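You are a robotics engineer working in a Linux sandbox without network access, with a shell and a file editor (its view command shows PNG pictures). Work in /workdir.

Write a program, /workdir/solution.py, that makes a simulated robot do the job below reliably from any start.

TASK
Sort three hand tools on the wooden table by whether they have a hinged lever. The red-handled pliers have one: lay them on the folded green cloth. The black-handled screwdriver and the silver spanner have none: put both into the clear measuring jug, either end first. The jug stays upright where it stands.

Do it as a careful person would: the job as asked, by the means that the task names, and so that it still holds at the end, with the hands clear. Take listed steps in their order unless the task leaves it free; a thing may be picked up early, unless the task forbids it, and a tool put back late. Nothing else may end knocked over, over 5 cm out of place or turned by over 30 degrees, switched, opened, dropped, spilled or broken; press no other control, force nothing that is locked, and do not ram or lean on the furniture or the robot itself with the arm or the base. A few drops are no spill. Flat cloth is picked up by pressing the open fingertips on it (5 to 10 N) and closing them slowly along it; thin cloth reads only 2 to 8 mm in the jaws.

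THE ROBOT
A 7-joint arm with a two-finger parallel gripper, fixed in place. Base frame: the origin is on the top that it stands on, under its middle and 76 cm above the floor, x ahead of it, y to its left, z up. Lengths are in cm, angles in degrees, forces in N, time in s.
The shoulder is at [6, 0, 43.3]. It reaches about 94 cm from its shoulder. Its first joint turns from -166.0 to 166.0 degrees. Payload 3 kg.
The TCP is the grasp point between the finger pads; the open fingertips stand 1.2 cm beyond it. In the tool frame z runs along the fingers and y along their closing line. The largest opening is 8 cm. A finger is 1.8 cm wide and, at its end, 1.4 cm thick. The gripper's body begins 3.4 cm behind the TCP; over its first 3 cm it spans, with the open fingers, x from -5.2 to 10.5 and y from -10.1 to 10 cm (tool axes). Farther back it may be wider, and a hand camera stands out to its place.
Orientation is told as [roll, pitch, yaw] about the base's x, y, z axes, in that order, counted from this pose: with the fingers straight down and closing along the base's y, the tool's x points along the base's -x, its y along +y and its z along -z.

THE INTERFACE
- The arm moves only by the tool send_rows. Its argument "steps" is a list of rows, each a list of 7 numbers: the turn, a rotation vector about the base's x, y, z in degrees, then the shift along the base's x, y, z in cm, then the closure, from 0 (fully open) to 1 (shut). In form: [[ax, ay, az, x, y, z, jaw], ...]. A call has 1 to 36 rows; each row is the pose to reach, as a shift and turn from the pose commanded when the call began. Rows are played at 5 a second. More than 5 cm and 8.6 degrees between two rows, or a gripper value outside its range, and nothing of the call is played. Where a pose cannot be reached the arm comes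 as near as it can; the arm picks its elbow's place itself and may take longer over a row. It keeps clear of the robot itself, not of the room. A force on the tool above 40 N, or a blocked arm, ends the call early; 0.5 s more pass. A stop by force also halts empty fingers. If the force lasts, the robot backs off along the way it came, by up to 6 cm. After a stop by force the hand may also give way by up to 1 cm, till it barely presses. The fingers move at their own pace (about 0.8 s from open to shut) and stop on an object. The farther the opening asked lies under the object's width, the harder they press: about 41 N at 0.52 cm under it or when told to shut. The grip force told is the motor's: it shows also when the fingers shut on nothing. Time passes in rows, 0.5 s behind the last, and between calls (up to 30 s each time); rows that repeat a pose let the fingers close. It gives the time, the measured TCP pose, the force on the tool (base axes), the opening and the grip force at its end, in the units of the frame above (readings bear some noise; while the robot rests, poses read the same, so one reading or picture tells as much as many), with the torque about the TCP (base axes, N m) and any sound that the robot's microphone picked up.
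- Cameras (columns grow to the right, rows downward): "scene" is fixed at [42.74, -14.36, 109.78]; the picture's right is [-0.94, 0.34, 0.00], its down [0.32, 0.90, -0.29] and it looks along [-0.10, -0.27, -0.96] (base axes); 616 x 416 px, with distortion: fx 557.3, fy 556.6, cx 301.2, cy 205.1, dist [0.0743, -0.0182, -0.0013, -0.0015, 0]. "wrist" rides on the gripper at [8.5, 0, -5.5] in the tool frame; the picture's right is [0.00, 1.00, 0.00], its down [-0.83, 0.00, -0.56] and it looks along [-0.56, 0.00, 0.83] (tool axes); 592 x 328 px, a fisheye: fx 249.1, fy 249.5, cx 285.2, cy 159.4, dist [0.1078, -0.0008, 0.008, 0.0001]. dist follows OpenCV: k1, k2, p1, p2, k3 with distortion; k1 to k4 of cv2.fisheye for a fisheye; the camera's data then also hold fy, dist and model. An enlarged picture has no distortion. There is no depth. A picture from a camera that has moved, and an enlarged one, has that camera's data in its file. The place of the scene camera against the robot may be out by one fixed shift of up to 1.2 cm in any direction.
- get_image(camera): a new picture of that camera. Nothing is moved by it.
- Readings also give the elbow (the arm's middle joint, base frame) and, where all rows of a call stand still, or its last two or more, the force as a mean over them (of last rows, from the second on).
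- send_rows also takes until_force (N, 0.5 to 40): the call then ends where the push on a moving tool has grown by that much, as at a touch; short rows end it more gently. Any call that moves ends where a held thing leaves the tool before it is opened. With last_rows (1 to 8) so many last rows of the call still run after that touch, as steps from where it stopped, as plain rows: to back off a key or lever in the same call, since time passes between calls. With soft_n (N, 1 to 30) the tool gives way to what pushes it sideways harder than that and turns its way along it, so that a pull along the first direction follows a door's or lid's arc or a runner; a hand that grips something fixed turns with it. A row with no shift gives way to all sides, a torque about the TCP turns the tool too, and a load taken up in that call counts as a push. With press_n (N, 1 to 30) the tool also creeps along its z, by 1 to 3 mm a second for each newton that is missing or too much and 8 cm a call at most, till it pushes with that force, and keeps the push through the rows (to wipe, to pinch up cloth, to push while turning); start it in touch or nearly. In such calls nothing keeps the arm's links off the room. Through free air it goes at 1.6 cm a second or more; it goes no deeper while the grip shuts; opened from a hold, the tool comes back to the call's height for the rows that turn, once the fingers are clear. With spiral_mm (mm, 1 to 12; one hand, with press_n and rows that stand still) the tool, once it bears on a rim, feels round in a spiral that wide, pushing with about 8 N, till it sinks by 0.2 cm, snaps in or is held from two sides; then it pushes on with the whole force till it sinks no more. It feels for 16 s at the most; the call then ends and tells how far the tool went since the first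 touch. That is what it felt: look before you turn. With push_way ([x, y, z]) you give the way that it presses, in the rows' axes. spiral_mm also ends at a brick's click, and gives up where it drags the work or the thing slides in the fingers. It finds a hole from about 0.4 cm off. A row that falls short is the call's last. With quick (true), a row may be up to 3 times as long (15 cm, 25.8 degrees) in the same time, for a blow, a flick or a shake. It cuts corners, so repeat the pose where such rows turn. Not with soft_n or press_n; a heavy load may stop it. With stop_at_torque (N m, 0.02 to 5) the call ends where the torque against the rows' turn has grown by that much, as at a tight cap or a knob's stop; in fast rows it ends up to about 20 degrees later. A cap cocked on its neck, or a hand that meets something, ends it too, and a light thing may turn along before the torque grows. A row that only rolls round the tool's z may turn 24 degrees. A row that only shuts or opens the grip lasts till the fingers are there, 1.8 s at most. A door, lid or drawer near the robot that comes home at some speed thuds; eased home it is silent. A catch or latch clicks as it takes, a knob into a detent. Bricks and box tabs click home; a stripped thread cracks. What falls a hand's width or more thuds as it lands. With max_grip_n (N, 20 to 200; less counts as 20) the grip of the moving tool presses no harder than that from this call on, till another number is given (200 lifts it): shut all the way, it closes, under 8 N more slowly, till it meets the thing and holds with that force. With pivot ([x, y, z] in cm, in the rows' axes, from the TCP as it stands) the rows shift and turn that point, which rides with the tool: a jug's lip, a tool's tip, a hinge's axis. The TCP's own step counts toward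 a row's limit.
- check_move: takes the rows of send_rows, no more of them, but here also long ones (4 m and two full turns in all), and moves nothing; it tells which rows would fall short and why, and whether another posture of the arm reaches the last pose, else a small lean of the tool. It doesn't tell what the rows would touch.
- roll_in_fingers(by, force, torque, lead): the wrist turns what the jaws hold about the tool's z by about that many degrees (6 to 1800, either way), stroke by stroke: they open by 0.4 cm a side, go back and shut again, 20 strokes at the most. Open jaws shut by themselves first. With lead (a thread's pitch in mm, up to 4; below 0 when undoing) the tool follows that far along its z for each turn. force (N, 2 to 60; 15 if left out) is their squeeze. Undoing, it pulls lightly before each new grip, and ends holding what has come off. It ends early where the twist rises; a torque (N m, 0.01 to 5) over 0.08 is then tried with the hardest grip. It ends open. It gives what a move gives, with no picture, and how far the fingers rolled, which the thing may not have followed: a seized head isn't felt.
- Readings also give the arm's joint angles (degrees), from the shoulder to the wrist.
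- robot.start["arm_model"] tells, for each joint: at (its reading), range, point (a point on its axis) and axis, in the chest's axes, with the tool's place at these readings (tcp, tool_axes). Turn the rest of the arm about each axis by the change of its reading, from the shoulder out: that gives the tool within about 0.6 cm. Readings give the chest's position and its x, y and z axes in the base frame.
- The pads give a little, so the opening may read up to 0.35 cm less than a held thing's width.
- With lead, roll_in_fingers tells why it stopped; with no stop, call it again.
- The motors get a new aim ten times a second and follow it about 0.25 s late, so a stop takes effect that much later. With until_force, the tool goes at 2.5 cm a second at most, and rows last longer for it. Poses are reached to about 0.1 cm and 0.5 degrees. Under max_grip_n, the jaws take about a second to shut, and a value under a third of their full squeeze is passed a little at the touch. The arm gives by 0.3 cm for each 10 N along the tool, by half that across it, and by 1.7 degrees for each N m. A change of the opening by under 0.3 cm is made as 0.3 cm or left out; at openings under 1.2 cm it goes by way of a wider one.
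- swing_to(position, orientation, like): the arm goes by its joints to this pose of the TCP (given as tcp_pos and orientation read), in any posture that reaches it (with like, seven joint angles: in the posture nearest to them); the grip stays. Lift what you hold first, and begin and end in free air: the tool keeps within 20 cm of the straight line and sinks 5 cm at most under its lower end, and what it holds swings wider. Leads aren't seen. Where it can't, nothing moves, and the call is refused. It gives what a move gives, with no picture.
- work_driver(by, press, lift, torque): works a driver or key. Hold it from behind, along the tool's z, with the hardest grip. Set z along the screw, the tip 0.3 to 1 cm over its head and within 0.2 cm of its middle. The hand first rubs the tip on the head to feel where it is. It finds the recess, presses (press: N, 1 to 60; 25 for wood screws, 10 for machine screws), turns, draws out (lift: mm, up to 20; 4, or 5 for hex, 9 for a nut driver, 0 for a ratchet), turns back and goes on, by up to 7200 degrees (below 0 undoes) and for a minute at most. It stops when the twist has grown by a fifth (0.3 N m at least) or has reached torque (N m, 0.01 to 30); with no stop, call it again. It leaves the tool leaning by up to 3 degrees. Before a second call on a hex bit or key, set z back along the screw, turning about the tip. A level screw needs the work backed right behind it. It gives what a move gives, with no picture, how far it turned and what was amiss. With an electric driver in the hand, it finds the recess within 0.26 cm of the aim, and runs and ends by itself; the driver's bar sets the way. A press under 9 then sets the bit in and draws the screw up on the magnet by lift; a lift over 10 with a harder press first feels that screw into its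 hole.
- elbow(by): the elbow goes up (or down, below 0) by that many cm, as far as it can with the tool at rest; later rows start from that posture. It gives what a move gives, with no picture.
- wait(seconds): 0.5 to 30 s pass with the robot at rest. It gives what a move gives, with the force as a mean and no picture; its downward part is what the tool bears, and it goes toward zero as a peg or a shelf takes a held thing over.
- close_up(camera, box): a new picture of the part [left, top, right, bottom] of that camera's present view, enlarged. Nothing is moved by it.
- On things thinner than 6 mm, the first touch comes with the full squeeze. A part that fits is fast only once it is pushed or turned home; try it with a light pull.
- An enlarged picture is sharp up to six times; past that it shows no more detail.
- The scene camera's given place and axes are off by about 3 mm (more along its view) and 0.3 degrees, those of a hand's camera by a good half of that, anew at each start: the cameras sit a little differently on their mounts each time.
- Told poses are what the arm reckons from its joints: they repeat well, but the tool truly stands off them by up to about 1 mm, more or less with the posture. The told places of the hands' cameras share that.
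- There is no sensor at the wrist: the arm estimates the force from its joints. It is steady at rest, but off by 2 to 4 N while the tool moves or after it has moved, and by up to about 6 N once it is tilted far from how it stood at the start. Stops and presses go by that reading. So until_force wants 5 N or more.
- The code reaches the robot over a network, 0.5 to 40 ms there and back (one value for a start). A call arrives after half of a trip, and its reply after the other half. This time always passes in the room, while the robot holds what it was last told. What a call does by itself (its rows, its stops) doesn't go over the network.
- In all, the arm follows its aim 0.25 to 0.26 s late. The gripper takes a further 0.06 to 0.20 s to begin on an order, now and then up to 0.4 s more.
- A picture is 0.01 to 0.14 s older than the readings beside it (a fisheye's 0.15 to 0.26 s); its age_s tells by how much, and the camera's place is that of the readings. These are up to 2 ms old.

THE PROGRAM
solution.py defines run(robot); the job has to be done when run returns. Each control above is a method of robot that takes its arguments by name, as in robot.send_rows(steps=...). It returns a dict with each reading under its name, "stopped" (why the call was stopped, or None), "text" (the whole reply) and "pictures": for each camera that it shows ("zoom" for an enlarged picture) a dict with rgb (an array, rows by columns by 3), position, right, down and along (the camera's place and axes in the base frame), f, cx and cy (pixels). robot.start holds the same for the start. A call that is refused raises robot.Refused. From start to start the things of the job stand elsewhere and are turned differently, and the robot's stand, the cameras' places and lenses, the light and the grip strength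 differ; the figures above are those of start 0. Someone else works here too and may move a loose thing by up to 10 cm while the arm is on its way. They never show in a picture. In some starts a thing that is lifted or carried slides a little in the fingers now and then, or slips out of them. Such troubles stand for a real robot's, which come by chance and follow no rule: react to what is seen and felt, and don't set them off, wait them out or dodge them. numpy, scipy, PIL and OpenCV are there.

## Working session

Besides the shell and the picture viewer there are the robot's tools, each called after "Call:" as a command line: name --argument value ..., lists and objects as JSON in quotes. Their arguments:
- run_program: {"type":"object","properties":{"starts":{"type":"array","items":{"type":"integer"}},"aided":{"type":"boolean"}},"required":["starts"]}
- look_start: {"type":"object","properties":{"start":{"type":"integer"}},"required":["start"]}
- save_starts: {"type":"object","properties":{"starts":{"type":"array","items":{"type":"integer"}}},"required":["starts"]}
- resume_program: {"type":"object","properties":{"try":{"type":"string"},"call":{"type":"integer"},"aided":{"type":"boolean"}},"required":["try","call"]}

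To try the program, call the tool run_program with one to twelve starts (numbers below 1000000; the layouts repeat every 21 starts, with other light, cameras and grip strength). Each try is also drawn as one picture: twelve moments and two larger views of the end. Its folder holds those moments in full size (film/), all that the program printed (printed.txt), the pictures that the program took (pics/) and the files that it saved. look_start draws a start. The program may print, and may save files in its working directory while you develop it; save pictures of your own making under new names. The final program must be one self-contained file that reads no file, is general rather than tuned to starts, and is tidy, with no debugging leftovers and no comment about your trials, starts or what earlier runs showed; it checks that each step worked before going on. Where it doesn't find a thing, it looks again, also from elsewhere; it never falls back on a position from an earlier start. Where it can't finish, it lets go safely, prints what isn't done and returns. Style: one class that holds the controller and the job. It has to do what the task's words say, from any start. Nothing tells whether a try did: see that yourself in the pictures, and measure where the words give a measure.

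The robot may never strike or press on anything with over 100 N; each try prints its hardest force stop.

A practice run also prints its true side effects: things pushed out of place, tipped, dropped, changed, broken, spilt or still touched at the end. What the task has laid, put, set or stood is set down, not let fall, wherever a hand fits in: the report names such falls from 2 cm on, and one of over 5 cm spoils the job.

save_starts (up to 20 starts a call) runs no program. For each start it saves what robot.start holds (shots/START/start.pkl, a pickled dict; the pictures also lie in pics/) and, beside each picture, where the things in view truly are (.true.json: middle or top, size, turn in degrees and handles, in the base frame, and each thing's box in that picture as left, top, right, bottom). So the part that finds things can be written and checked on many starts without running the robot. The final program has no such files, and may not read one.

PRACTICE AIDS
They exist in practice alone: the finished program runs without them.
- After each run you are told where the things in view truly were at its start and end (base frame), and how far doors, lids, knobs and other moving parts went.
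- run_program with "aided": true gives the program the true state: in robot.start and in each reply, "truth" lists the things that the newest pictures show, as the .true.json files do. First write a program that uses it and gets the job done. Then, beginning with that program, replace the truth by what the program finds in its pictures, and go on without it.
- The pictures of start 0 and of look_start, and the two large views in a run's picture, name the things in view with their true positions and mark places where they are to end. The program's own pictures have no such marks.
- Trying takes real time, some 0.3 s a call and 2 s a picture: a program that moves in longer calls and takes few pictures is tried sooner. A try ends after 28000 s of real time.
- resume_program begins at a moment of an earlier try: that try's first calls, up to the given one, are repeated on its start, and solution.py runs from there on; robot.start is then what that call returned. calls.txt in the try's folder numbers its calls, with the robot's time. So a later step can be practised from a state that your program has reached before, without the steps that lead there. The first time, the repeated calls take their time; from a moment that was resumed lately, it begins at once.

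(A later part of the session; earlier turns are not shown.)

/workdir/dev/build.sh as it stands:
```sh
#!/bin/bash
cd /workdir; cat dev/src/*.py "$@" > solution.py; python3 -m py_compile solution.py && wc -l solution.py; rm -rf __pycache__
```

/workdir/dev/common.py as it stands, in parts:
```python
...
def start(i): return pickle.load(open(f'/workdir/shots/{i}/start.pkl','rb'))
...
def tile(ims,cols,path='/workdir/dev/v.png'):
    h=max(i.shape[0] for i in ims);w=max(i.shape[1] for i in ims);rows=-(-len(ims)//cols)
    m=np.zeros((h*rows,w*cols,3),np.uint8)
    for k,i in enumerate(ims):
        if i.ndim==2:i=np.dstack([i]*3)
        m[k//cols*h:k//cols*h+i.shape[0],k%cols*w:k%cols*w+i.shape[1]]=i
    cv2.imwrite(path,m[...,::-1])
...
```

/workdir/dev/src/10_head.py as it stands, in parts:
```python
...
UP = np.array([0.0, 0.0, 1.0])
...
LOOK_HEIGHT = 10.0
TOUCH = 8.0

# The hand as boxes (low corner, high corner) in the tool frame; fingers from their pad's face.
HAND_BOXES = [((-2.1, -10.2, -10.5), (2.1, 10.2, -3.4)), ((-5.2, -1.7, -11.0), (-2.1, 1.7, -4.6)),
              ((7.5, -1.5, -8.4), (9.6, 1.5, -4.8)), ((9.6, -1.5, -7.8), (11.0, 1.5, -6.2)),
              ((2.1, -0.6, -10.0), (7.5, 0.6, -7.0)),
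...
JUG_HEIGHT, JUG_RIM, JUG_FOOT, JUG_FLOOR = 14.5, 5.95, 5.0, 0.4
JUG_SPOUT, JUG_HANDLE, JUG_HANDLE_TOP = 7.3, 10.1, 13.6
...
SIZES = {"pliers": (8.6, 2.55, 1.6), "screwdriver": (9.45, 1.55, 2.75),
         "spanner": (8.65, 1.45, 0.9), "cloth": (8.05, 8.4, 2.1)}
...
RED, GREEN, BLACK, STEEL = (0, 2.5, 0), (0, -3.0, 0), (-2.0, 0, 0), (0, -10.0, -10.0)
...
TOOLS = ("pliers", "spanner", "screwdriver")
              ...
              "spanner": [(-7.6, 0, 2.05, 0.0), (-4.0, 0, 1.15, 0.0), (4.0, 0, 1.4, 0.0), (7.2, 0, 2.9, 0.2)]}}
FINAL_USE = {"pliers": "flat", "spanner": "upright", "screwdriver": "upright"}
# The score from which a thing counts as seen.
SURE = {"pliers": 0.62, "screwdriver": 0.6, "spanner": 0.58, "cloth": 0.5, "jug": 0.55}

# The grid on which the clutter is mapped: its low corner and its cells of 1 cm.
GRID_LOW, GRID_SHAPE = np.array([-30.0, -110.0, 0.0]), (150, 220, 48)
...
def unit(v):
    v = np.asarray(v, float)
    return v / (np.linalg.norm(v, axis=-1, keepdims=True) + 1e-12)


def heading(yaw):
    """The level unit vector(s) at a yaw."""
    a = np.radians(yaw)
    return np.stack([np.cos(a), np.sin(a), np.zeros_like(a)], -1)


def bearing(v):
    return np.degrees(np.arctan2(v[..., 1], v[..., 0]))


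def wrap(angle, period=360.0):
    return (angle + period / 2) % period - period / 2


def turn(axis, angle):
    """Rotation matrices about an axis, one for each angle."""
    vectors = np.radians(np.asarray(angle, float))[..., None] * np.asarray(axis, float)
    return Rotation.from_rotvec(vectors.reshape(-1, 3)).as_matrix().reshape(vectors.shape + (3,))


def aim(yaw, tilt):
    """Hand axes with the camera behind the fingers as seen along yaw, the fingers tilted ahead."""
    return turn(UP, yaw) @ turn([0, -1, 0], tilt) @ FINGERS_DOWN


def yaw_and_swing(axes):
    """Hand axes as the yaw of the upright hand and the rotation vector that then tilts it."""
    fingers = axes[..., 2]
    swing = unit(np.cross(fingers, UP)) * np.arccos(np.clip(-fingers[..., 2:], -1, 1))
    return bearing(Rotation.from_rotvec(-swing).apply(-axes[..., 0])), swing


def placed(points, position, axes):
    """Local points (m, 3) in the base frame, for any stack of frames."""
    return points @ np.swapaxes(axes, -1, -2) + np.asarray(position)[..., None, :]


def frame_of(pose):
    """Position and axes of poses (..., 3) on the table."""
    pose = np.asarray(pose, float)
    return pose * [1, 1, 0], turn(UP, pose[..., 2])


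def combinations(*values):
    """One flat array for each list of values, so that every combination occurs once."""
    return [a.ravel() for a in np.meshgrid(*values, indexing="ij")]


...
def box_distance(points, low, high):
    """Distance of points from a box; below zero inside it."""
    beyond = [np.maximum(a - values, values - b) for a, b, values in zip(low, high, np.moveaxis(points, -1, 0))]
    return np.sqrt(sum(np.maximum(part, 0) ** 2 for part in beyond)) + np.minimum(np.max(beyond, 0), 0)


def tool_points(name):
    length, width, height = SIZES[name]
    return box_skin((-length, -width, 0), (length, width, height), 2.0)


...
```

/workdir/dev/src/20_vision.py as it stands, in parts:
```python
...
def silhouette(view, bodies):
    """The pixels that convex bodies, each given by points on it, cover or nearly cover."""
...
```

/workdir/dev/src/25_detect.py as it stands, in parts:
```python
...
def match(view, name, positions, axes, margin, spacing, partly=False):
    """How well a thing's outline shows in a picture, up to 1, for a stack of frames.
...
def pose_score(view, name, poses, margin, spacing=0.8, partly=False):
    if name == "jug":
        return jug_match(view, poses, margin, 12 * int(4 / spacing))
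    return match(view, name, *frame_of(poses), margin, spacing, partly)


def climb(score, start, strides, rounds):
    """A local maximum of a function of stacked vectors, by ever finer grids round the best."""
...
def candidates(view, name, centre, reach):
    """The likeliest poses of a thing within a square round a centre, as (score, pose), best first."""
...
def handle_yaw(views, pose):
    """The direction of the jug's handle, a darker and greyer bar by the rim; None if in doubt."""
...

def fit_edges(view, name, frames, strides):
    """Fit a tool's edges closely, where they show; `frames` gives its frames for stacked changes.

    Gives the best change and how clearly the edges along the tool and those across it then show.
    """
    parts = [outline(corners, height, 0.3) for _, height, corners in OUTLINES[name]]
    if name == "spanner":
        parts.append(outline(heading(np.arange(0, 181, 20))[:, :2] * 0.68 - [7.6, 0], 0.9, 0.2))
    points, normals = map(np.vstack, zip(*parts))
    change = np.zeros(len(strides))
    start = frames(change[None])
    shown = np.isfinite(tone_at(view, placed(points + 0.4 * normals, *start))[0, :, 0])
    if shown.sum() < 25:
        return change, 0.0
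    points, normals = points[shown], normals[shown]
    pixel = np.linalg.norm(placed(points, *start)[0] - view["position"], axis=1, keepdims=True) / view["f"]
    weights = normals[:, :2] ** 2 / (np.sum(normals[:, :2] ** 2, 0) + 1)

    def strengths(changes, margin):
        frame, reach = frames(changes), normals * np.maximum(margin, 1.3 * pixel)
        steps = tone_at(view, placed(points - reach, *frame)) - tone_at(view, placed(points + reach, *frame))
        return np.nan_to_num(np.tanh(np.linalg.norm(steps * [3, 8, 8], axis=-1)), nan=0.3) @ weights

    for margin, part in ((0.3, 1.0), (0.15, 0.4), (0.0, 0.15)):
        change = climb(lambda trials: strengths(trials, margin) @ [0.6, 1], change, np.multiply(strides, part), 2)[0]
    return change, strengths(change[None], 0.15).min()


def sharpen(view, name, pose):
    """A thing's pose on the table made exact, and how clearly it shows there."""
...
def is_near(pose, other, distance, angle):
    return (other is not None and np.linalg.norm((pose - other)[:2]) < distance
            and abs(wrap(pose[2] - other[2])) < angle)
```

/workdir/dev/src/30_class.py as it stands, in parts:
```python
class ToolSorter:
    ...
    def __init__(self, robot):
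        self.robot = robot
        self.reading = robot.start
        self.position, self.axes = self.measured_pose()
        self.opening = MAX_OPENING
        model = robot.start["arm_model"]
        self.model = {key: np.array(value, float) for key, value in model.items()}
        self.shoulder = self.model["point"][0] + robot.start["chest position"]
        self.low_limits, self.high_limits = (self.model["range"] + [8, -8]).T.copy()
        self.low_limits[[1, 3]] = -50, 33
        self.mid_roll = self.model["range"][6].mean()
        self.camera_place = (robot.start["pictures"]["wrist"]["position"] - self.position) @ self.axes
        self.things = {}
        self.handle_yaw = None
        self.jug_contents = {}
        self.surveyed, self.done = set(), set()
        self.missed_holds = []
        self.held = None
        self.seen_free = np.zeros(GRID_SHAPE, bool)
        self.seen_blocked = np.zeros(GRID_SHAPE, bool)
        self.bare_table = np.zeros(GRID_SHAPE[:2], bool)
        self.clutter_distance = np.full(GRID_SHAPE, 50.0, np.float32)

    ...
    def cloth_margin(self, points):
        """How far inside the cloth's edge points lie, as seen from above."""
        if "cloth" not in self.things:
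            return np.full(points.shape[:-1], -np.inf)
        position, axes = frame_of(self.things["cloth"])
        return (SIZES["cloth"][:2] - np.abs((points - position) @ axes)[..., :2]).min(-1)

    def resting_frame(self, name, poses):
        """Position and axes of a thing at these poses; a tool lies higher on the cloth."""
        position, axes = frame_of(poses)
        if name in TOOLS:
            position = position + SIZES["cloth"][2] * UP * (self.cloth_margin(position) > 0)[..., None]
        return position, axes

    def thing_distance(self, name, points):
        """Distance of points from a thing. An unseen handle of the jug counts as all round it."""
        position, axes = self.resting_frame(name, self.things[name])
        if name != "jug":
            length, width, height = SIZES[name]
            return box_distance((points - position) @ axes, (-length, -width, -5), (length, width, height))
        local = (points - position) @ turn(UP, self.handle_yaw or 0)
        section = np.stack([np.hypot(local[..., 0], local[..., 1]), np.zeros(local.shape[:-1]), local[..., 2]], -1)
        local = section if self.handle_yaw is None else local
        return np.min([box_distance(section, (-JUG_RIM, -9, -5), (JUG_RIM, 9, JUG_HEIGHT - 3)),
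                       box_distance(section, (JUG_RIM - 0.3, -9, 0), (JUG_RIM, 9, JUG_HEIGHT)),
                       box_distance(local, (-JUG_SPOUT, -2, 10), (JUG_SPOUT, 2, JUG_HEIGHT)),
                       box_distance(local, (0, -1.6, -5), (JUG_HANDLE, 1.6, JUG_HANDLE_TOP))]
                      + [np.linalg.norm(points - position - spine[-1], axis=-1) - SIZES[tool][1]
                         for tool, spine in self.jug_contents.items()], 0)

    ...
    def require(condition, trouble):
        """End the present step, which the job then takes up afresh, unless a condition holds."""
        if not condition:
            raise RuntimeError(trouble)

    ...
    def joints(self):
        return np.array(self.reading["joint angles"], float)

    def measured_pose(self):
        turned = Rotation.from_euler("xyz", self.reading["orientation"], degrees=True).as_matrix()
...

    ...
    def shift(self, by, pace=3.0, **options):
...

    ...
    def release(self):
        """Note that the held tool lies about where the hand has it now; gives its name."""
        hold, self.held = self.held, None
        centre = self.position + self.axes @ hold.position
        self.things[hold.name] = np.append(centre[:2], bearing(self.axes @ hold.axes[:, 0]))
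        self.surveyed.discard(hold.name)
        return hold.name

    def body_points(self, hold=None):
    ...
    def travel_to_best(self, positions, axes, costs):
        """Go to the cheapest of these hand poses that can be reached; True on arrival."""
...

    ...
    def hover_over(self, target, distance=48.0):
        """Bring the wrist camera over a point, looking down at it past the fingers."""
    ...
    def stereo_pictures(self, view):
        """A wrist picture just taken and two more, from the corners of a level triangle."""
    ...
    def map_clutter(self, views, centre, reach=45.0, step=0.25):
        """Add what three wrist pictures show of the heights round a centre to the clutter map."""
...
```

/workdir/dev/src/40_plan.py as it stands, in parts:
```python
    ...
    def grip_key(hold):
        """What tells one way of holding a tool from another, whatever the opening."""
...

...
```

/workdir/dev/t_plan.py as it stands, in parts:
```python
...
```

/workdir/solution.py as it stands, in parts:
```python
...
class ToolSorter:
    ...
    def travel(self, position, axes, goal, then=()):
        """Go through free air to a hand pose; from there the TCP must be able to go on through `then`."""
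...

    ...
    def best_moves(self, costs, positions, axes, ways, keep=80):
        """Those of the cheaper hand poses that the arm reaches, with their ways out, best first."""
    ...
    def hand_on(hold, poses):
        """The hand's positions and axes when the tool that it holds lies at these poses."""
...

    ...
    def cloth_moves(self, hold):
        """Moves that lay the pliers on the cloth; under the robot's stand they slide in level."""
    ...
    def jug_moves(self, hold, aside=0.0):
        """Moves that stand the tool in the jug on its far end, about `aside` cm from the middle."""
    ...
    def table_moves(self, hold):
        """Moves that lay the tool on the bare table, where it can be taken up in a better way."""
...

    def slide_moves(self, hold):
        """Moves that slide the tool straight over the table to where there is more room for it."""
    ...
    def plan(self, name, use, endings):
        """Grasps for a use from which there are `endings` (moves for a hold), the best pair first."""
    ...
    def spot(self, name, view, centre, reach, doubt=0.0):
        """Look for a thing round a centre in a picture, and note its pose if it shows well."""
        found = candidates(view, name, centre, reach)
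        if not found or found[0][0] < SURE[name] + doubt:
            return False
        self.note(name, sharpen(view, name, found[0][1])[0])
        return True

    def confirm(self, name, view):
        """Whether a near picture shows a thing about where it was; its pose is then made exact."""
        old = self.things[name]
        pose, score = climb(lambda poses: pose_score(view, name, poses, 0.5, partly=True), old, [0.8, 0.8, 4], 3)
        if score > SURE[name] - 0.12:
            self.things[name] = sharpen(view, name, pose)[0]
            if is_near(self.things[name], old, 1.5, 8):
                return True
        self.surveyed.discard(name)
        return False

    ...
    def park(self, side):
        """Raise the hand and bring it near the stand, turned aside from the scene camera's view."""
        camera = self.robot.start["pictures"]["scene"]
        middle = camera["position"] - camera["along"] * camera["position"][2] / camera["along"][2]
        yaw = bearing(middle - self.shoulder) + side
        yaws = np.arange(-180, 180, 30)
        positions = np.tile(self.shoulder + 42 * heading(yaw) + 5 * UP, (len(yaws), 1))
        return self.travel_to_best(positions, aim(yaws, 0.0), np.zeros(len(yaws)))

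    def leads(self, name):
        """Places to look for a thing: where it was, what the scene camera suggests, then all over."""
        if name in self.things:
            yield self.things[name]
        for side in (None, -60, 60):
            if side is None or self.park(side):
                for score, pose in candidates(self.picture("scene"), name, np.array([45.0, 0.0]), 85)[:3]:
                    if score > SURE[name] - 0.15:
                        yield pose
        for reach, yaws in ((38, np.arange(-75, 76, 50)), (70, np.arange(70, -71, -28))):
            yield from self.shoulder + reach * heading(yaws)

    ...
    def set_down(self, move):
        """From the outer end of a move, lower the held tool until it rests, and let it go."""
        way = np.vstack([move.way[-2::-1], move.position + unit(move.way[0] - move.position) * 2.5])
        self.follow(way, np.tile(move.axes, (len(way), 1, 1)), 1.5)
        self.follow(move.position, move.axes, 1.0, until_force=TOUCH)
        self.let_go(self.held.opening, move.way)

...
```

```bash
cd /workdir; python3 - <<'E'
p='dev/src/30_class.py';s=open(p).read()
s=s.replace("box_distance(local, (-JUG_SPOUT, -2, 10), (JUG_SPOUT, 2, JUG_HEIGHT))","box_distance(np.abs(local), (JUG_RIM, -2, 10), (JUG_SPOUT, 2, JUG_HEIGHT))").replace("box_distance(local, (0, -1.6, -5)","box_distance(local, (JUG_FOOT, -1.6, -5)")
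open(p,'w').write(s)
E
cd dev; time python3 t_plan.py | cut -d'|' -f1,3,4
```

```text
 0 | spa REGRASP g[0. 0. 1.] t0 l0 c0.0 > c0.8 [-0.  3.  0.]1s | scr direct g[-7.  0.  2.] t-33 l0 c1.3 > c0.9 0s 
 1 | spa REGRASP g[ 0. -0.  2.] t-18 l0 c0.5 > c0.9 [1. 9. 0.]1s | scr direct g[-8. -0.  2.] t-39 l0 c0.3 > c0.7 1s 
 2 | spa REGRASP g[0. 0. 2.] t-18 l0 c0.4 > c1.0 [ 4. 19.  0.]1s | scr direct g[-7. -0.  2.] t-39 l0 c1.8 > c0.9 0s 
 3 | spa REGRASP g[ 0. -0.  2.] t-35 l0 c1.5 > c0.8 [-5.  0.  0.]1s | scr direct g[-8. -0.  2.] t-39 l0 c0.9 > c0.6 1s 
 4 | spa direct g[-8. -0.  2.] t-39 l0 c0.1 > c1.0 0s | scr direct g[-8. -0.  2.] t-39 l0 c2.1 > c1.0 0s 
 5 | spa REGRASP g[0. 0. 1.] t0 l0 c0.0 > c0.8 [-14.  10.  -0.]1s | scr direct g[-8. -0.  2.] t-39 l0 c0.3 > c0.7 1s 
 6 | spa direct g[-8. -0.  2.] t-39 l0 c0.3 > c0.9 0s | scr REGRASP g[-4.  0.  1.] t0 l0 c0.0 > c0.3 [-9. -0.  0.]1s 
 7 | spa direct g[-8. -0.  2.] t-39 l0 c0.7 > c0.9 0s | scr REGRASP g[-4.  0.  1.] t0 l0 c0.0 > c0.4 [  0. -11.   0.]1s 
 8 | spa direct g[-8.  0.  2.] t-33 l0 c0.7 > c0.8 0s | scr REGRASP g[-4.  0.  1.] t0 l0 c0.0 > c0.4 [-6. -7.  0.]1s 
 9 | spa direct g[-8.  0.  2.] t-33 l0 c2.0 > c2.0 0s | scr direct g[-8. -0.  2.] t-39 l0 c1.1 > c1.7 1s 
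10 | spa REGRASP g[0. 0. 1.] t0 l0 c0.0 > c0.5 [ -2. -11.   0.]1s | scr direct g[-8. -0.  2.] t-39 l0 c0.3 > c1.3 1s 
11 | spa REGRASP g[0. 0. 1.] t0 l0 c0.0 > c0.6 [-7.  7.  0.]1s | scr SLIDE g[8. 0. 1.] t0 l0 c0.7 > c1.7 [ -9. -15.   0.]2s 
12 | spa REGRASP g[ 0. -0.  2.] t-18 l0 c0.6 > c0.2 [-3. -4.  0.]1s | scr direct g[-8.  0.  2.] t-33 l0 c2.3 > c0.7 0s 
13 | spa direct g[-8.  0.  2.] t-33 l0 c2.5 > c0.9 0s | scr direct g[-8.  0.  2.] t-33 l0 c3.0 > c0.6 0s 
14 | spa NONE 0s | scr direct g[-7.  0.  2.] t-33 l0 c1.7 > c1.0 0s 
15 | spa direct g[-8.  0.  2.] t-33 l0 c1.9 > c0.9 0s | scr SLIDE g[ 8. -0.  2.] t18 l0 c1.1 > c4.2 [  4. -16.   0.]3s 
16 | spa SLIDE g[ 7. -0.  2.] t18 l0 c0.6 > c3.9 [-9.  9.  0.]1s | scr direct g[-7. -0.  2.] t-39 l0 c0.1 > c1.0 0s 
17 | spa REGRASP g[ 0. -0.  2.] t-18 l0 c0.4 > c0.3 [-12.   0.   0.]1s | scr REGRASP g[-4.  0.  1.] t0 l0 c0.0 > c0.2 [-4.  5. -0.]1s 
18 | spa direct g[-8.  0.  2.] t-33 l0 c0.5 > c0.9 0s | scr direct g[-8. -0.  2.] t-39 l0 c1.4 > c0.6 1s 
19 | spa direct g[-8. -0.  2.] t-39 l0 c1.1 > c0.8 0s | scr direct g[-7. -0.  2.] t-39 l0 c0.1 > c1.0 0s 
20 | spa REGRASP g[0. 0. 1.] t0 l0 c0.4 > c0.6 [ 5. -8.  0.]1s | scr direct g[-8.  0.  2.] t-44 l0 c2.3 > c0.6 0s 
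real	1m4.867s
user	1m11.604s
sys	0m1.771s
```

```bash
cd /workdir; cat > dev/src/50_job.py <<'E'

    # ------------------------------------------------------------------ finding the things

    def on_support(self, view, name, pose=None):
        """A picture for finding a tool: the cloth shows as table, and gives the level if the pose is on it."""
        if name not in TOOLS or "cloth" not in self.things:
            return view
        cloth = silhouette(view, [placed(1.1 * tool_points("cloth"), *frame_of(self.things["cloth"]))])
        tone = np.where((cloth & (view["tone"] @ GREEN > 0.5))[..., None], np.float32(0), view["tone"])
        level = 0.0 if pose is None else self.resting_frame(name, pose)[0][2]
        return dict(view, tone=tone, position=view["position"] - level * UP)

    def settle(self, name, view, pose):
        """The score and the exact pose of a thing that a picture shows near a pose, at least in part."""
        view = self.on_support(view, name, pose)
        strides = [0.8, 0.8, 0 if name == "jug" else 4]
        pose, score = climb(lambda poses: pose_score(view, name, poses, 0.5, partly=True), pose, strides, 3)
        return score, sharpen(view, name, pose)[0]

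    def spot(self, name, view, centre, reach, doubt=0.0):
        """Look for a thing round a centre in a picture, and note its pose if it shows well."""
        found = candidates(self.on_support(view, name), name, centre, reach)
        if not found or found[0][0] < SURE[name] + doubt:
            return False
        self.note(name, self.settle(name, view, found[0][1])[1])
        return True

    def confirm(self, name, view):
        """Whether a near picture shows a thing about where it was; its pose is then made exact."""
        score, pose = self.settle(name, view, self.things[name])
        if score > SURE[name] - 0.12:
            stayed = is_near(pose, self.things[name], 1.5, 8)
            self.note(name, pose)
            if stayed:
                return True
        self.surveyed.discard(name)
        return False

    def note(self, name, pose):
        if name == "jug" and not is_near(pose, self.things.get(name), 2.0, 360):
            self.handle_yaw = None
        self.things[name] = pose

    def scan(self, names):
        """Note which of these things the scene camera shows to have moved."""
        view = self.picture("scene")
        for name in self.things.keys() & names:
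            pose = self.things[name]
            found = candidates(view, name, pose, 20)
            there = [score for score, other in found if is_near(other, pose, 2.5, 360)]
            if found and found[0][0] > max([SURE[name]] + there) + 0.05:
                self.note(name, found[0][1])
                self.surveyed.discard(name)

    def park(self, side):
        """Raise the hand and bring it near the stand, turned aside from the scene camera's view."""
        camera = self.robot.start["pictures"]["scene"]
        middle = camera["position"] - camera["along"] * camera["position"][2] / camera["along"][2]
        yaw = bearing(middle - self.shoulder) + side
        yaws = np.arange(-180, 180, 30)
        positions = np.tile(self.shoulder + 42 * heading(yaw) + 5 * UP, (len(yaws), 1))
        return self.travel_to_best(positions, aim(yaws, 0.0), np.zeros(len(yaws)))

    def leads(self, name):
        """Places to look for a thing: where it was, what the scene camera suggests, then all over."""
        if name in self.things:
            yield self.things[name]
        for side in (None, -60, 60):
            if side is None or self.park(side):
                for score, pose in candidates(self.picture("scene"), name, *WORK_AREA)[:3]:
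                    if score > SURE[name] - 0.15:
                        yield pose
        for reach, yaws in ((38, np.arange(-75, 76, 50)), (70, np.arange(70, -71, -28))):
            yield from self.shoulder + reach * heading(yaws)

    def find(self, name):
        """Bring the wrist camera over a thing; gives the picture that shows it, or None."""
        tried = []
        for place in self.leads(name):
            if any(is_near(place, other, 6, 360) for other in tried):
                continue
            tried.append(place)
            for _ in range(3):
                if not self.hover_over(place * [1, 1, 0]):
                    break
                view = self.picture("wrist")
                if not self.spot(name, view, place, 26):
                    break
                if is_near(self.things[name], place, 7, 360):
                    return view
                place = self.things[name]
        self.things.pop(name, None)
        return None

    def survey(self, name):
        """Find a thing and map what stands round it; True if it was found."""
        view = self.find(name)
        if view:
            for other, pose in self.things.items():
                if other != name and is_near(pose, self.things[name], 30, 360):
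                    self.spot(other, view, pose, 18, doubt=0.12)
            views = self.stereo_pictures(view)
            self.map_clutter(views, self.things[name])
            if name == "jug":
                self.handle_yaw = handle_yaw(views, self.things[name])
        self.surveyed.add(name)
        return view is not None

    def in_place(self, name):
        """Look whether a tool is where it belongs."""
        view = self.find(GOALS[name])
        if view is None:
            return False
        if name == "pliers":
            return (self.spot(name, view, self.things["cloth"], 14)
                    and self.cloth_margin(placed(tool_points(name), *frame_of(self.things[name]))).min() > -2.5)
        for tool in (*self.jug_contents, name):
            score, spine = leaning_tool(view, tool, self.things["jug"])
            if score > SURE_IN_JUG:
                self.jug_contents[tool] = spine
                self.things.pop(tool, None)
        return name in self.jug_contents

    # ------------------------------------------------------------------ handling the tools

    def take(self, name, grasps):
        """Grip a tool in the first hold that the arm reaches, looking at it again on the way down."""
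        self.opening = max(hold.opening for hold, _ in grasps[:8])
        index = self.reach([move for _, move in grasps])
        if index is None:
            self.missed_holds += [self.grip_key(hold) for hold, _ in grasps[:8]]
            raise RuntimeError(f"the arm did not reach the {name}")
        hold = grasps[index][0]
        self.opening = hold.opening
        self.require(self.confirm(name, self.picture("wrist")), f"the {name} did not show where it was seen before")
        position, axes = self.hand_on(hold, self.things[name])
        self.follow(position + 4 * UP, axes, 2.5)
        if not self.follow(position, axes, 1.0, until_force=TOUCH):
            self.shift(0.2 * UP)
        # A finger may come down on the edge of the cloth.
        allowed = 0.6 + SIZES["cloth"][2] * (-5 < self.cloth_margin(position) < 5)
        if self.position[2] < position[2] + allowed:
            gap = self.set_opening(0.0)
            if abs(gap - hold.width) < 0.15 * hold.width + 0.2:
                self.held = hold._replace(width=gap)
                return
        self.set_opening(hold.opening)
        self.shift(LOOK_HEIGHT * UP, 2.0)
        self.missed_holds.append(self.grip_key(hold))
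        self.surveyed.discard(name)
        raise RuntimeError(f"the fingers did not get the {name}")

    def let_go(self, way):
        """Open the fingers and leave along a way."""
        opening = self.held.opening
        self.release()
        self.set_opening(opening)
        self.follow(way, self.axes, 2.0)

    def set_down(self, move, slack=1.5):
        """From the outer end of a move, lower the held tool until it rests, and let it go."""
        if not self.follow(np.vstack([move.way[-2::-1], move.position]), move.axes, 1.0, until_force=TOUCH):
            if np.linalg.norm(self.position - move.position) > slack:
                self.follow(move.way[move.way[:, 2] > self.position[2] - 0.5], move.axes, 2.0)
                raise RuntimeError(f"the {self.held.name} met something on the way down")
            self.shift(0.2 * UP)
        self.let_go(move.way)

    def carry(self, moves):
        """Carry the held tool to the outer end of the first of these moves that the arm can make."""
        index = self.reach(moves)
        self.require(index is not None, f"no way was found to set the {self.held.name} down")
        return moves[index]

    def lay_on_table(self):
        self.set_down(self.carry(self.table_moves(self.held)))

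    def approach(self, goal, travel):
        """Travel toward the cloth or the jug until it shows where it is expected; gives what `travel` does."""
        for _ in range(3):
            result = travel()
            if self.confirm(goal, self.picture("wrist")):
                return result
            self.require(self.survey(goal), f"the {goal} was not found")
        raise RuntimeError(f"the {goal} did not show where it was seen before")

    def lay_on_cloth(self):
        self.set_down(self.approach("cloth", lambda: self.carry(self.cloth_moves(self.held))))

    def face_jug(self):
        """Carry the tool up to the jug, with the hand still so steep that the camera sees the jug."""
        moves = self.jug_moves(self.held)
        self.require(moves, f"no way was found to stand the {self.held.name} in the jug")
        yaw, above = yaw_and_swing(moves[0].axes)[0], moves[0].way[-1]
        tilts, backs = combinations([0, 10, 20, 30], [0, 5, 10])
        positions = (above - 0.4 * tilts[:, None] * heading(yaw)
                     - backs[:, None] * heading(bearing(above - self.shoulder)))
        looks = self.best_moves(tilts / 30 + backs / 10, positions, aim(yaw, tilts), positions[:, None])
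        self.carry([move for _, move in looks])

    def stand_in_jug(self):
        self.approach("jug", self.face_jug)
        self.check_hold()
        yaw = yaw_and_swing(self.axes)[0]
        moves = self.jug_moves(self.held)
        moves.sort(key=lambda move: move.cost + abs(wrap(yaw_and_swing(move.axes)[0] - yaw)) / 60)
        move = next((move for move in moves[:12] if self.glide(move.way[-1], move.axes, [move.position])), None)
        self.require(move, f"no way was found to stand the {self.held.name} in the jug")
        self.scan(["jug"])
        self.require("jug" in self.surveyed, "the jug has been moved")
        self.set_down(move, slack=2.0)

    def check_hold(self):
        pass

    def slide(self):
        moves = self.slide_moves(self.held)
        for move in moves[:8]:
            if self.playable(move.position[None], move.axes[None]):
                self.follow(move.position, move.axes, 1.0, until_force=2 * TOUCH)
                break
        self.let_go(self.position + LOOK_HEIGHT * UP)

    # ------------------------------------------------------------------ the job

    def advance(self, name, may_slide):
        """Bring a tool to its place if it can go there, else to a better spot; False if it can't be taken."""
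        deliver = self.lay_on_cloth if name == "pliers" else self.stand_in_jug
        ways = [(FINAL_USE[name], self.final_moves, deliver), ("flat", self.table_moves, self.lay_on_table),
                ("slide", self.slide_moves, self.slide)]
        for use, endings, finish in ways[2:] if may_slide else ways[:2]:
            grasps = self.plan(name, use, endings)
            if grasps:
                self.take(name, grasps)
                if not may_slide:
                    del self.things[name]
                    self.shift(5 * UP, 1.5)
                finish()
                return True
        return False

    def step(self):
        """Clear up after the last step and check it, then take the next; False if there is none."""
        if self.held:
            self.lay_on_table()
        for name in TOOLS:
            if name in self.handled - self.surveyed - self.done:
                if is_near(self.things[name], self.things.get(GOALS[name]), 18, np.inf) and self.in_place(name):
                    self.done.add(name)
        self.handled.clear()
        left = [name for name in TOOLS if name not in self.done]
        needed = list(dict.fromkeys([GOALS[name] for name in left[::-1]] + left[::-1]))
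        if left:
            self.scan(needed)
        for name in needed:
            if name not in self.surveyed:
                self.survey(name)
        left = [name for name in left if {name, GOALS[name]} <= self.things.keys()]
        return any(self.advance(name, may_slide) for may_slide in (False, True) for name in left)

    def run(self):
        self.shift(UP * max(0.0, 48 - self.position[2]))
        view = self.picture("scene")
        for name in SURE:
            found = candidates(view, name, *WORK_AREA)
            if found and found[0][0] > SURE[name]:
                self.things[name] = found[0][1]
        fresh_looks = 1
        for _ in range(MAX_STEPS):
            try:
                if not self.step():
                    if len(self.done) == len(TOOLS) or not fresh_looks:
                        break
                    fresh_looks -= 1
                    self.surveyed.clear()
            except (RuntimeError, self.robot.Refused) as trouble:
                print(f"Starting this step afresh: {trouble}.")
        for name in TOOLS:
            if name not in self.done:
                print(f"Not done: the {name} could not be brought to the {GOALS[name]}.")
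E
python3 - <<'E'
p='/workdir/dev/src/10_head.py';s=open(p).read()
s=s.replace('''FINAL_USE =''','''GOALS = {"pliers": "cloth", "spanner": "jug", "screwdriver": "jug"}
FINAL_USE =''').replace('''"jug": 0.55}
''','''"jug": 0.55}
SURE_IN_JUG = 0.3
''').replace('''TOUCH = 8.0
''','''TOUCH = 8.0
MAX_STEPS = 18
# The middle and the half side of the square that is searched in the scene camera's picture.
WORK_AREA = (np.array([45.0, 0.0]), 85)
''')
open(p,'w').write(s)
p='/workdir/dev/src/30_class.py';s=open(p).read()
s=s.replace("self.surveyed, self.done = set(), set()","self.surveyed, self.handled, self.done = set(), set(), set()").replace('''        self.surveyed.discard(hold.name)
''','''        self.surveyed.discard(hold.name)
        self.handled.add(hold.name)
''')
open(p,'w').write(s)
p='/workdir/dev/src/25_detect.py';s=open(p).read()
s=s.replace('''def fit_edges(''','''def leaning_tool(view, name, jug):
    """How well a tool shows that leans in the jug, and points along it from its foot up, from the jug's foot."""
    length, _, height = SIZES[name]
    yaws, backs, asides = combinations(np.arange(0, 360, 5), np.arange(-1, 4.6, 0.5), np.arange(-3, 3.1, 0.5))
    feet = asides[:, None] * heading(yaws + 90) - backs[:, None] * heading(yaws) + 0.8 * UP
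    down = unit(feet - (JUG_RIM - 0.3 - height / 2) * heading(yaws) - JUG_HEIGHT * UP)
    middles = jug * [1, 1, 0] + feet - length * down
    side = unit(np.cross(view["position"] - middles, down))
    axes = np.stack([down, side, np.cross(down, side)], -1)
    scores = match(view, name, middles - height / 2 * axes[..., 2], axes, 0.6, 0.8)
    best = np.where(np.hypot(backs, asides) < JUG_FOOT - 0.3, scores, -1).argmax()
    return scores[best], feet[best] - np.linspace(0, 2 * length - 1, 10)[:, None] * down[best]


def fit_edges(''')
open(p,'w').write(s)
E
cat > dev/p_dev.py <<'E'


def run(robot):
    import pickle, traceback, warnings, time, builtins
    warnings.simplefilter('ignore')
    NAMES={'pliers':'pliers','folded cleaning cloth':'cloth','cross-head screwdriver':'screwdriver','measuring jug':'jug','spanner':'spanner'}
    LOG=[];TR={};lines=[]
    def tp(n,t):
        c=np.array(t['centre']);u=heading(t['yaw'])[:2];v=np.array([-u[1],u[0]])
        return np.r_[c[:2]+{'jug':-1.4*u,'pliers':.8*v}.get(n,0),t['yaw']]
    def say(*a): lines.append(f'{s.reading.get("time_s",0):5.0f} '+' '.join(str(x) for x in a))
    def err(self,name,view):
        T=LOG[view['id']]['T']
        if name in T and name in self.things and 'yaw' in T[name]:
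            t=tp(name,T[name]);d=self.things[name]-t;return np.r_[((d*[1,1,0])@turn(UP,t[2]))[:2],0 if name=='jug' else wrap(d[2],90 if name=='cloth' else 360)].round(2)
        return ''
    def pr(*a): say('PRINT',*a);builtins.print(round(s.reading.get('time_s',0)),*a)
    globals()['print']=pr
    lt=leaning_tool
    def lt2(view,name,jug):
        r=lt(view,name,jug);T=LOG[view['id']]['T']
        say('  leaning',name,'#%d'%view['id'],round(float(r[0]),2),'mid',(r[1][5]+jug*[1,1,0]).round(1),'true',T.get(name,{}).get('centre'));return r
    globals()['leaning_tool']=lt2
    class Dev(ToolSorter):
        def picture(self,camera):
            v=super().picture(camera)
            T={NAMES[t['name']]:t for t in self.last.get('truth',[]) if t['name'] in NAMES}
            for n,t in T.items():
                if n in TR and n not in self.touched and np.linalg.norm(np.subtract(t['centre'],TR[n]['centre']))>.4: say('  TRUTH moved',n,TR[n]['centre'],TR[n].get('yaw'),'->',t['centre'],t.get('yaw'))
                if not(self.held and self.held.name==n): self.touched.discard(n)
            TR.update(T)
            if self.held and self.held.name in T:
                p,R=self.measured_pose();h=self.held
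                say('  inhand',h.name,'#%d'%len(LOG),(((np.array(T[h.name]['centre'])-p)@R-h.position)@h.axes-[0,-.8*(h.name=='pliers'),SIZES[h.name][2]/2]).round(1),'gap',self.reading['finger_gap'])
            v['id']=len(LOG);LOG.append(dict(view={k:x for k,x in v.items() if k not in('colour','tone')},camera=camera,T=T,gap=self.reading['finger_gap'],pose=self.measured_pose(),held=self.held and tuple(self.held),things=dict(self.things),handle=self.handle_yaw,t=self.reading.get('time_s'),stack=[f.name for f in traceback.extract_stack()[-9:-1] if f.name!='g'],q=self.joints))
            return v
        def settle(self,*a):
            r=super().settle(*a);self.score=round(float(r[0]),2);return r
        def spot(self,name,view,*a,**k):
            old=self.things.get(name);r=super().spot(name,view,*a,**k)
            if not k or r and not is_near(self.things[name],old,1.5,400): say('  spot',name,'#%d'%view['id'],r,self.score if r else '',err(self,name,view))
            return r
        def confirm(self,name,view):
            r=super().confirm(name,view);say('  confirm',name,'#%d'%view['id'],r,self.score,err(self,name,view));return r
        def scan(self,names):
            old=dict(self.things);super().scan(names)
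            for n in old:
                if old[n] is not self.things[n]: say('  SCAN moved',n,'#%d'%(len(LOG)-1),old[n].round(),self.things[n].round(),err(self,n,{'id':len(LOG)-1}))
        def glide(self,p,a,then=()):
            q=self.joints;r=super().glide(p,a,then)
            if not r: say('  GLIDE failed',q.round(),'to',p.round(),[f.name for f in traceback.extract_stack()[-5:-1] if f.name!='g'],self.chk[:110])
            return r
        def playable(self,*a):
            self.chk='-';return super().playable(*a)
        def follow(self,*a,**k):
            if self.held: self.touched.add(self.held.name)
            r=super().follow(*a,**k)
            if not r: say('  FOLLOW short',(self.reading['stopped'] or '')[:60],self.position.round(1),'goal',np.reshape(a[0],(-1,3))[-1].round(1),'F',self.reading['ft_force'],[f.name for f in traceback.extract_stack()[-4:-1] if f.name!='g'])
            return r
        def set_opening(self,o):
            g=super().set_opening(o);say('  open',round(o,1),'gap',g,self.position.round(1),'tilt',round(np.degrees(np.arccos(-self.axes[2,2]))),'q',self.joints.round());return g
        def release(self):
            n=super().release();say('  release',n,self.things[n].round(1),'z',self.position[2].round(1));return n
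    def wrapm(n):
        f=getattr(ToolSorter,n)
        def g(self,*a,**k):
            r=f(self,*a,**k)
            x=len(r) if isinstance(r,list) else r
            if n=='plan' and r: x=(x,round(r[0][1].cost,1))
            if n=='survey' and a[0]=='jug': x=(x,self.handle_yaw,TR.get('jug',{}).get('yaw'))
            if n not in('hover_over','park') or not r: say(n,*[y for y in a if isinstance(y,str)],'->',x)
            return r
        setattr(Dev,n,g)
    for n in ('survey','plan','raise_elbow','hover_over','park','in_place','check_hold','slide','lay_on_table'):
        if hasattr(ToolSorter,n): wrapm(n)
    class R:
        def __getattr__(_,k):
            f=getattr(robot,k)
            if k in('get_image','close_up'):
                def g(**kw): s.last=f(**kw);return s.last
                return g
            if k=='check_move':
                def g(**kw):
                    try: r=f(**kw)
                    except robot.Refused as e: s.chk='REF '+str(e);raise
                    s.chk=r['text'];return r
                return g
            return f
    s=Dev(R());s.touched=set();s.chk='';t0=time.time();np.set_printoptions(suppress=True,linewidth=200)
    try: s.run()
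    except Exception: say(traceback.format_exc());builtins.print(traceback.format_exc()[-500:])
    say('end',sorted(s.done));builtins.print(lines[-1],'real',round(time.time()-t0))
    open('dev.txt','w').write('\n'.join(lines)+'\n');pickle.dump(LOG,open('log.pkl','wb'))
E
dev/build.sh dev/p_dev.py; python3 -m pyflakes solution.py 2>/dev/null | head
```

```text
1438 solution.py
```

Call:
run_program --starts '[9,0,13]' --aided true

```text
start 9: the program ran to its end; ended at 1050 s after 828 calls; force stops 5, the hardest at 57 N; side effects: pliers on the floor; basket was pushed out of place; hood was changed; basket lid was changed; pliers was dropped, not set down; picture: runs/014_start9/film.png
truly, at the start (base frame, cm): pliers middle [69.0, 9.0, 0.8], turned -163.0 degrees; folded cleaning cloth middle [29.2, -4.5, 1.0], turned -103.0 degrees; cross-head screwdriver middle [53.5, 15.1, 1.4], turned 90.0 degrees; measuring jug middle [99.1, 2.6, 7.3], turned 0.0 degrees; spanner middle [80.8, -7.9, 0.4], turned -1.0 degrees
truly, at the end (base frame, cm): folded cleaning cloth middle [29.2, -4.5, 1.0], turned -103.0 degrees; cross-head screwdriver middle [53.5, 15.1, 1.4], turned 90.0 degrees; measuring jug middle [99.1, 2.6, 7.3], turned 1.0 degrees; spanner middle [97.2, 5.4, 8.6], turned -89.0 degrees; ball bearing middle [81.5, 20.4, 0.8], turned 0.0 degrees; yellow parts tray middle [85.0, 22.0, 1.1], turned 0.0 degrees; ball bearing middle [88.6, 20.6, 0.8], turned 0.0 degrees; ball bearing middle [85.4, 24.0, 0.8], turned 0.0 degrees; pan-head screw middle [97.5, 19.5, 0.9], turned 8.0 degrees; spare wheel middle [86.5, 33.5, 0.9], turned 0.0 degrees; pan-head screw middle [97.7, 24.1, 0.9], turned -10.0 degrees; bagged ball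 bearing middle [46.6, 26.6, 0.5], turned 39.0 degrees; red parts tray middle [100.5, 22.0, 1.1], turned 0.0 degrees; bagged ball bearing middle [44.0, 26.6, 0.5], turned 20.0 degrees; pan-head screw middle [103.5, 20.1, 0.9], turned -14.0 degrees; zip bag of bearings middle [45.9, 30.1, 0.4]
truly, parts that move: track link turns from 0 (shut) to 50 (open) degrees: -0 at the start, -0 to -0 on the way, -0 at the end; track link turns from 0 (shut) to 50 (open) degrees: 0 at the start, 0 to 0 on the way, 0 at the end; track link turns from 0 (shut) to 50 (open) degrees: -0 at the start, -0 to -0 on the way, -0 at the end; track link turns from 0 (shut) to 50 (open) degrees: -0 at the start, -0 to -0 on the way, -0 at the end; track link turns from 0 (shut) to 50 (open) degrees: -0 at the start, -0 to -0 on the way, -0 at the end; track link turns from 0 (shut) to 50 (open) degrees: -0 at the start, -0 to -0 on the way, -0 at the end; track link turns from 0 (shut) to 50 (open) degrees: 0 at the start, 0 to 0 on the way, 0 at the end; track link turns from 0 (shut) to 50 (open) degrees: 0 at the start, 0 to 0 on the way, 0 at the end
236 Starting this step afresh: the arm found no way on.
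244 Starting this step afresh: the pliers slipped out of the fingers.
338 Starting this step afresh: the arm found no way on.
543 Starting this step afresh: the spanner slipped out of the fingers.
617 Starting this step afresh: the spanner slipped out of the fingers.
670 Starting this step afresh: the spanner slipped out of the fingers.
758 Starting this step afresh: the spanner slipped out of the fingers.
891 Starting this step afresh: the spanner slipped out of the fingers.
1032 Starting this step afresh: the arm did not reach the screwdriver.
1035 Starting this step afresh: the arm did not reach the screwdriver.
1038 Starting this step afresh: the arm did not reach the screwdriver.
1041 Starting this step afresh: the arm did not reach the screwdriver.
1044 Starting this step afresh: the arm did not reach the screwdriver.
1046 Starting this step afresh: the arm did not reach the screwdriver.
1049 Starting this step afresh: the arm did not reach the screwdriver.
1049 Not done: the pliers could not be brought to the cloth.
1049 Not done: the screwdriver could not be brought to the jug.
 1049 end ['spanner'] real 1337

start 0: the program ran to its end; ended at 398 s after 415 calls; force stops 2, the hardest at 40 N; side effects: none; picture: runs/014_start0/film.png
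truly, at the start (base frame, cm): pliers middle [30.2, -43.0, 0.8], turned -11.0 degrees; folded cleaning cloth middle [19.1, -17.8, 1.0], turned 118.0 degrees; cross-head screwdriver middle [42.9, -30.7, 1.4], turned 68.0 degrees; measuring jug middle [51.9, -56.3, 7.3], turned 136.0 degrees; spanner middle [59.8, -33.5, 0.4], turned 10.0 degrees
truly, at the end (base frame, cm): pliers middle [25.5, -35.4, 0.8], turned -77.0 degrees; folded cleaning cloth middle [19.1, -17.8, 1.0], turned 118.0 degrees; cross-head screwdriver middle [42.9, -30.7, 1.4], turned 68.0 degrees; measuring jug middle [51.9, -56.3, 7.3], turned 136.0 degrees; spanner middle [59.8, -33.5, 0.4], turned 10.0 degrees; ball bearing middle [68.5, -39.6, 0.8], turned -45.0 degrees; ball bearing middle [73.7, -44.5, 0.8], turned -45.0 degrees; yellow parts tray middle [72.1, -41.0, 1.1], turned -45.0 degrees
truly, parts that move: track link turns from 0 (shut) to 50 (open) degrees: -0 at the start, -0 to -0 on the way, -0 at the end; track link turns from 0 (shut) to 50 (open) degrees: -0 at the start, -0 to -0 on the way, -0 at the end; track link turns from 0 (shut) to 50 (open) degrees: 0 at the start, 0 to 0 on the way, 0 at the end; track link turns from 0 (shut) to 50 (open) degrees: -0 at the start, -0 to -0 on the way, -0 at the end; track link turns from 0 (shut) to 50 (open) degrees: 0 at the start, 0 to 0 on the way, 0 at the end; track link turns from 0 (shut) to 50 (open) degrees: 0 at the start, 0 to 0 on the way, 0 at the end; track link turns from 0 (shut) to 50 (open) degrees: 0 at the start, 0 to 0 on the way, 0 at the end; track link turns from 0 (shut) to 50 (open) degrees: -0 at the start, -0 to -0 on the way, -0 at the end
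102 Starting this step afresh: the fingers did not get the pliers.
227 Starting this step afresh: the arm found no way on.
366 Starting this step afresh: the arm did not reach the spanner.
368 Starting this step afresh: the arm did not reach the spanner.
371 Starting this step afresh: the arm did not reach the spanner.
373 Starting this step afresh: the arm did not reach the spanner.
375 Starting this step afresh: the arm did not reach the spanner.
377 Starting this step afresh: the arm did not reach the spanner.
379 Starting this step afresh: the arm did not reach the spanner.
381 Starting this step afresh: the arm did not reach the spanner.
383 Starting this step afresh: the arm did not reach the spanner.
385 Starting this step afresh: the arm did not reach the spanner.
388 Starting this step afresh: the arm did not reach the spanner.
390 Starting this step afresh: the arm did not reach the spanner.
392 Starting this step afresh: the arm did not reach the spanner.
394 Starting this step afresh: the arm did not reach the spanner.
396 Starting this step afresh: the arm did not reach the spanner.
398 Starting this step afresh: the arm did not reach the spanner.
398 Not done: the pliers could not be brought to the cloth.
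398 Not done: the spanner could not be brought to the jug.
398 Not done: the screwdriver could not be brought to the jug.
  398 end [] real 447

start 13: the program ran to its end; ended at 2726 s after 1898 calls; force stops 0; side effects: pliers is still touched; pliers/arm is still touched; picture: runs/014_start13/film.png
truly, at the start (base frame, cm): pliers middle [40.0, 40.2, 0.8], turned -61.0 degrees; folded cleaning cloth middle [25.6, 19.9, 1.0], turned 107.0 degrees; cross-head screwdriver middle [29.9, 62.1, 1.4], turned 98.0 degrees; measuring jug middle [58.5, 57.3, 7.3], turned -139.0 degrees; spanner middle [62.4, 41.7, 0.4], turned 61.0 degrees
truly, at the end (base frame, cm): pliers middle [-10.7, 38.8, 53.7], turned -27.0 degrees; folded cleaning cloth middle [25.6, 19.9, 1.0], turned 107.0 degrees; cross-head screwdriver middle [29.9, 62.1, 1.4], turned 98.0 degrees; measuring jug middle [58.5, 57.3, 7.3], turned -139.0 degrees; spanner middle [50.0, 30.0, 0.4], turned -150.0 degrees; right hood latch middle [-16.7, 61.1, 34.6], turned to 0.0 degrees (shut 90.0, open 0.0); cleaner hood middle [-27.2, 56.2, 23.8], turned to 80.0 degrees (shut 0.0, open 100.0); pump grille middle [-20.1, 48.9, 15.6], turned 45.0 degrees; pump seal screw middle [-14.0, 43.0, 10.6], turned to 0.0 degrees (shut 0.0, open 720.0)
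truly, parts that move: track link turns from 0 (shut) to 50 (open) degrees: -0 at the start, -0 to -0 on the way, -0 at the end; track link turns from 0 (shut) to 50 (open) degrees: -0 at the start, -0 to -0 on the way, -0 at the end; track link turns from 0 (shut) to 50 (open) degrees: 0 at the start, 0 to 0 on the way, 0 at the end; track link turns from 0 (shut) to 50 (open) degrees: -0 at the start, -0 to -0 on the way, -0 at the end; track link turns from 0 (shut) to 50 (open) degrees: 0 at the start, 0 to 0 on the way, 0 at the end; track link turns from 0 (shut) to 50 (open) degrees: -0 at the start, -0 to -0 on the way, -0 at the end; track link turns from 0 (shut) to 50 (open) degrees: 0 at the start, 0 to 0 on the way, 0 at the end; track link turns from 0 (shut) to 50 (open) degrees: -0 at the start, -0 to -0 on the way, -0 at the end
287 Starting this step afresh: the cloth was not found.
597 Starting this step afresh: the jug was not found.
825 Starting this step afresh: the arm found no way on.
960 Starting this step afresh: the arm found no way on.
1095 Starting this step afresh: the arm found no way on.
1230 Starting this step afresh: the arm found no way on.
1364 Starting this step afresh: the arm found no way on.
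1499 Starting this step afresh: the arm found no way on.
1634 Starting this step afresh: the arm found no way on.
1771 Starting this step afresh: the arm found no way on.
1907 Starting this step afresh: the arm found no way on.
2042 Starting this step afresh: the arm found no way on.
2180 Starting this step afresh: the arm found no way on.
2316 Starting this step afresh: the arm found no way on.
2451 Starting this step afresh: the arm found no way on.
2590 Starting this step afresh: the arm found no way on.
2726 Starting this step afresh: the arm found no way on.
2726 Not done: the pliers could not be brought to the cloth.
2726 Not done: the spanner could not be brought to the jug.
2726 Not done: the screwdriver could not be brought to the jug.
 2726 end [] real 3271
```

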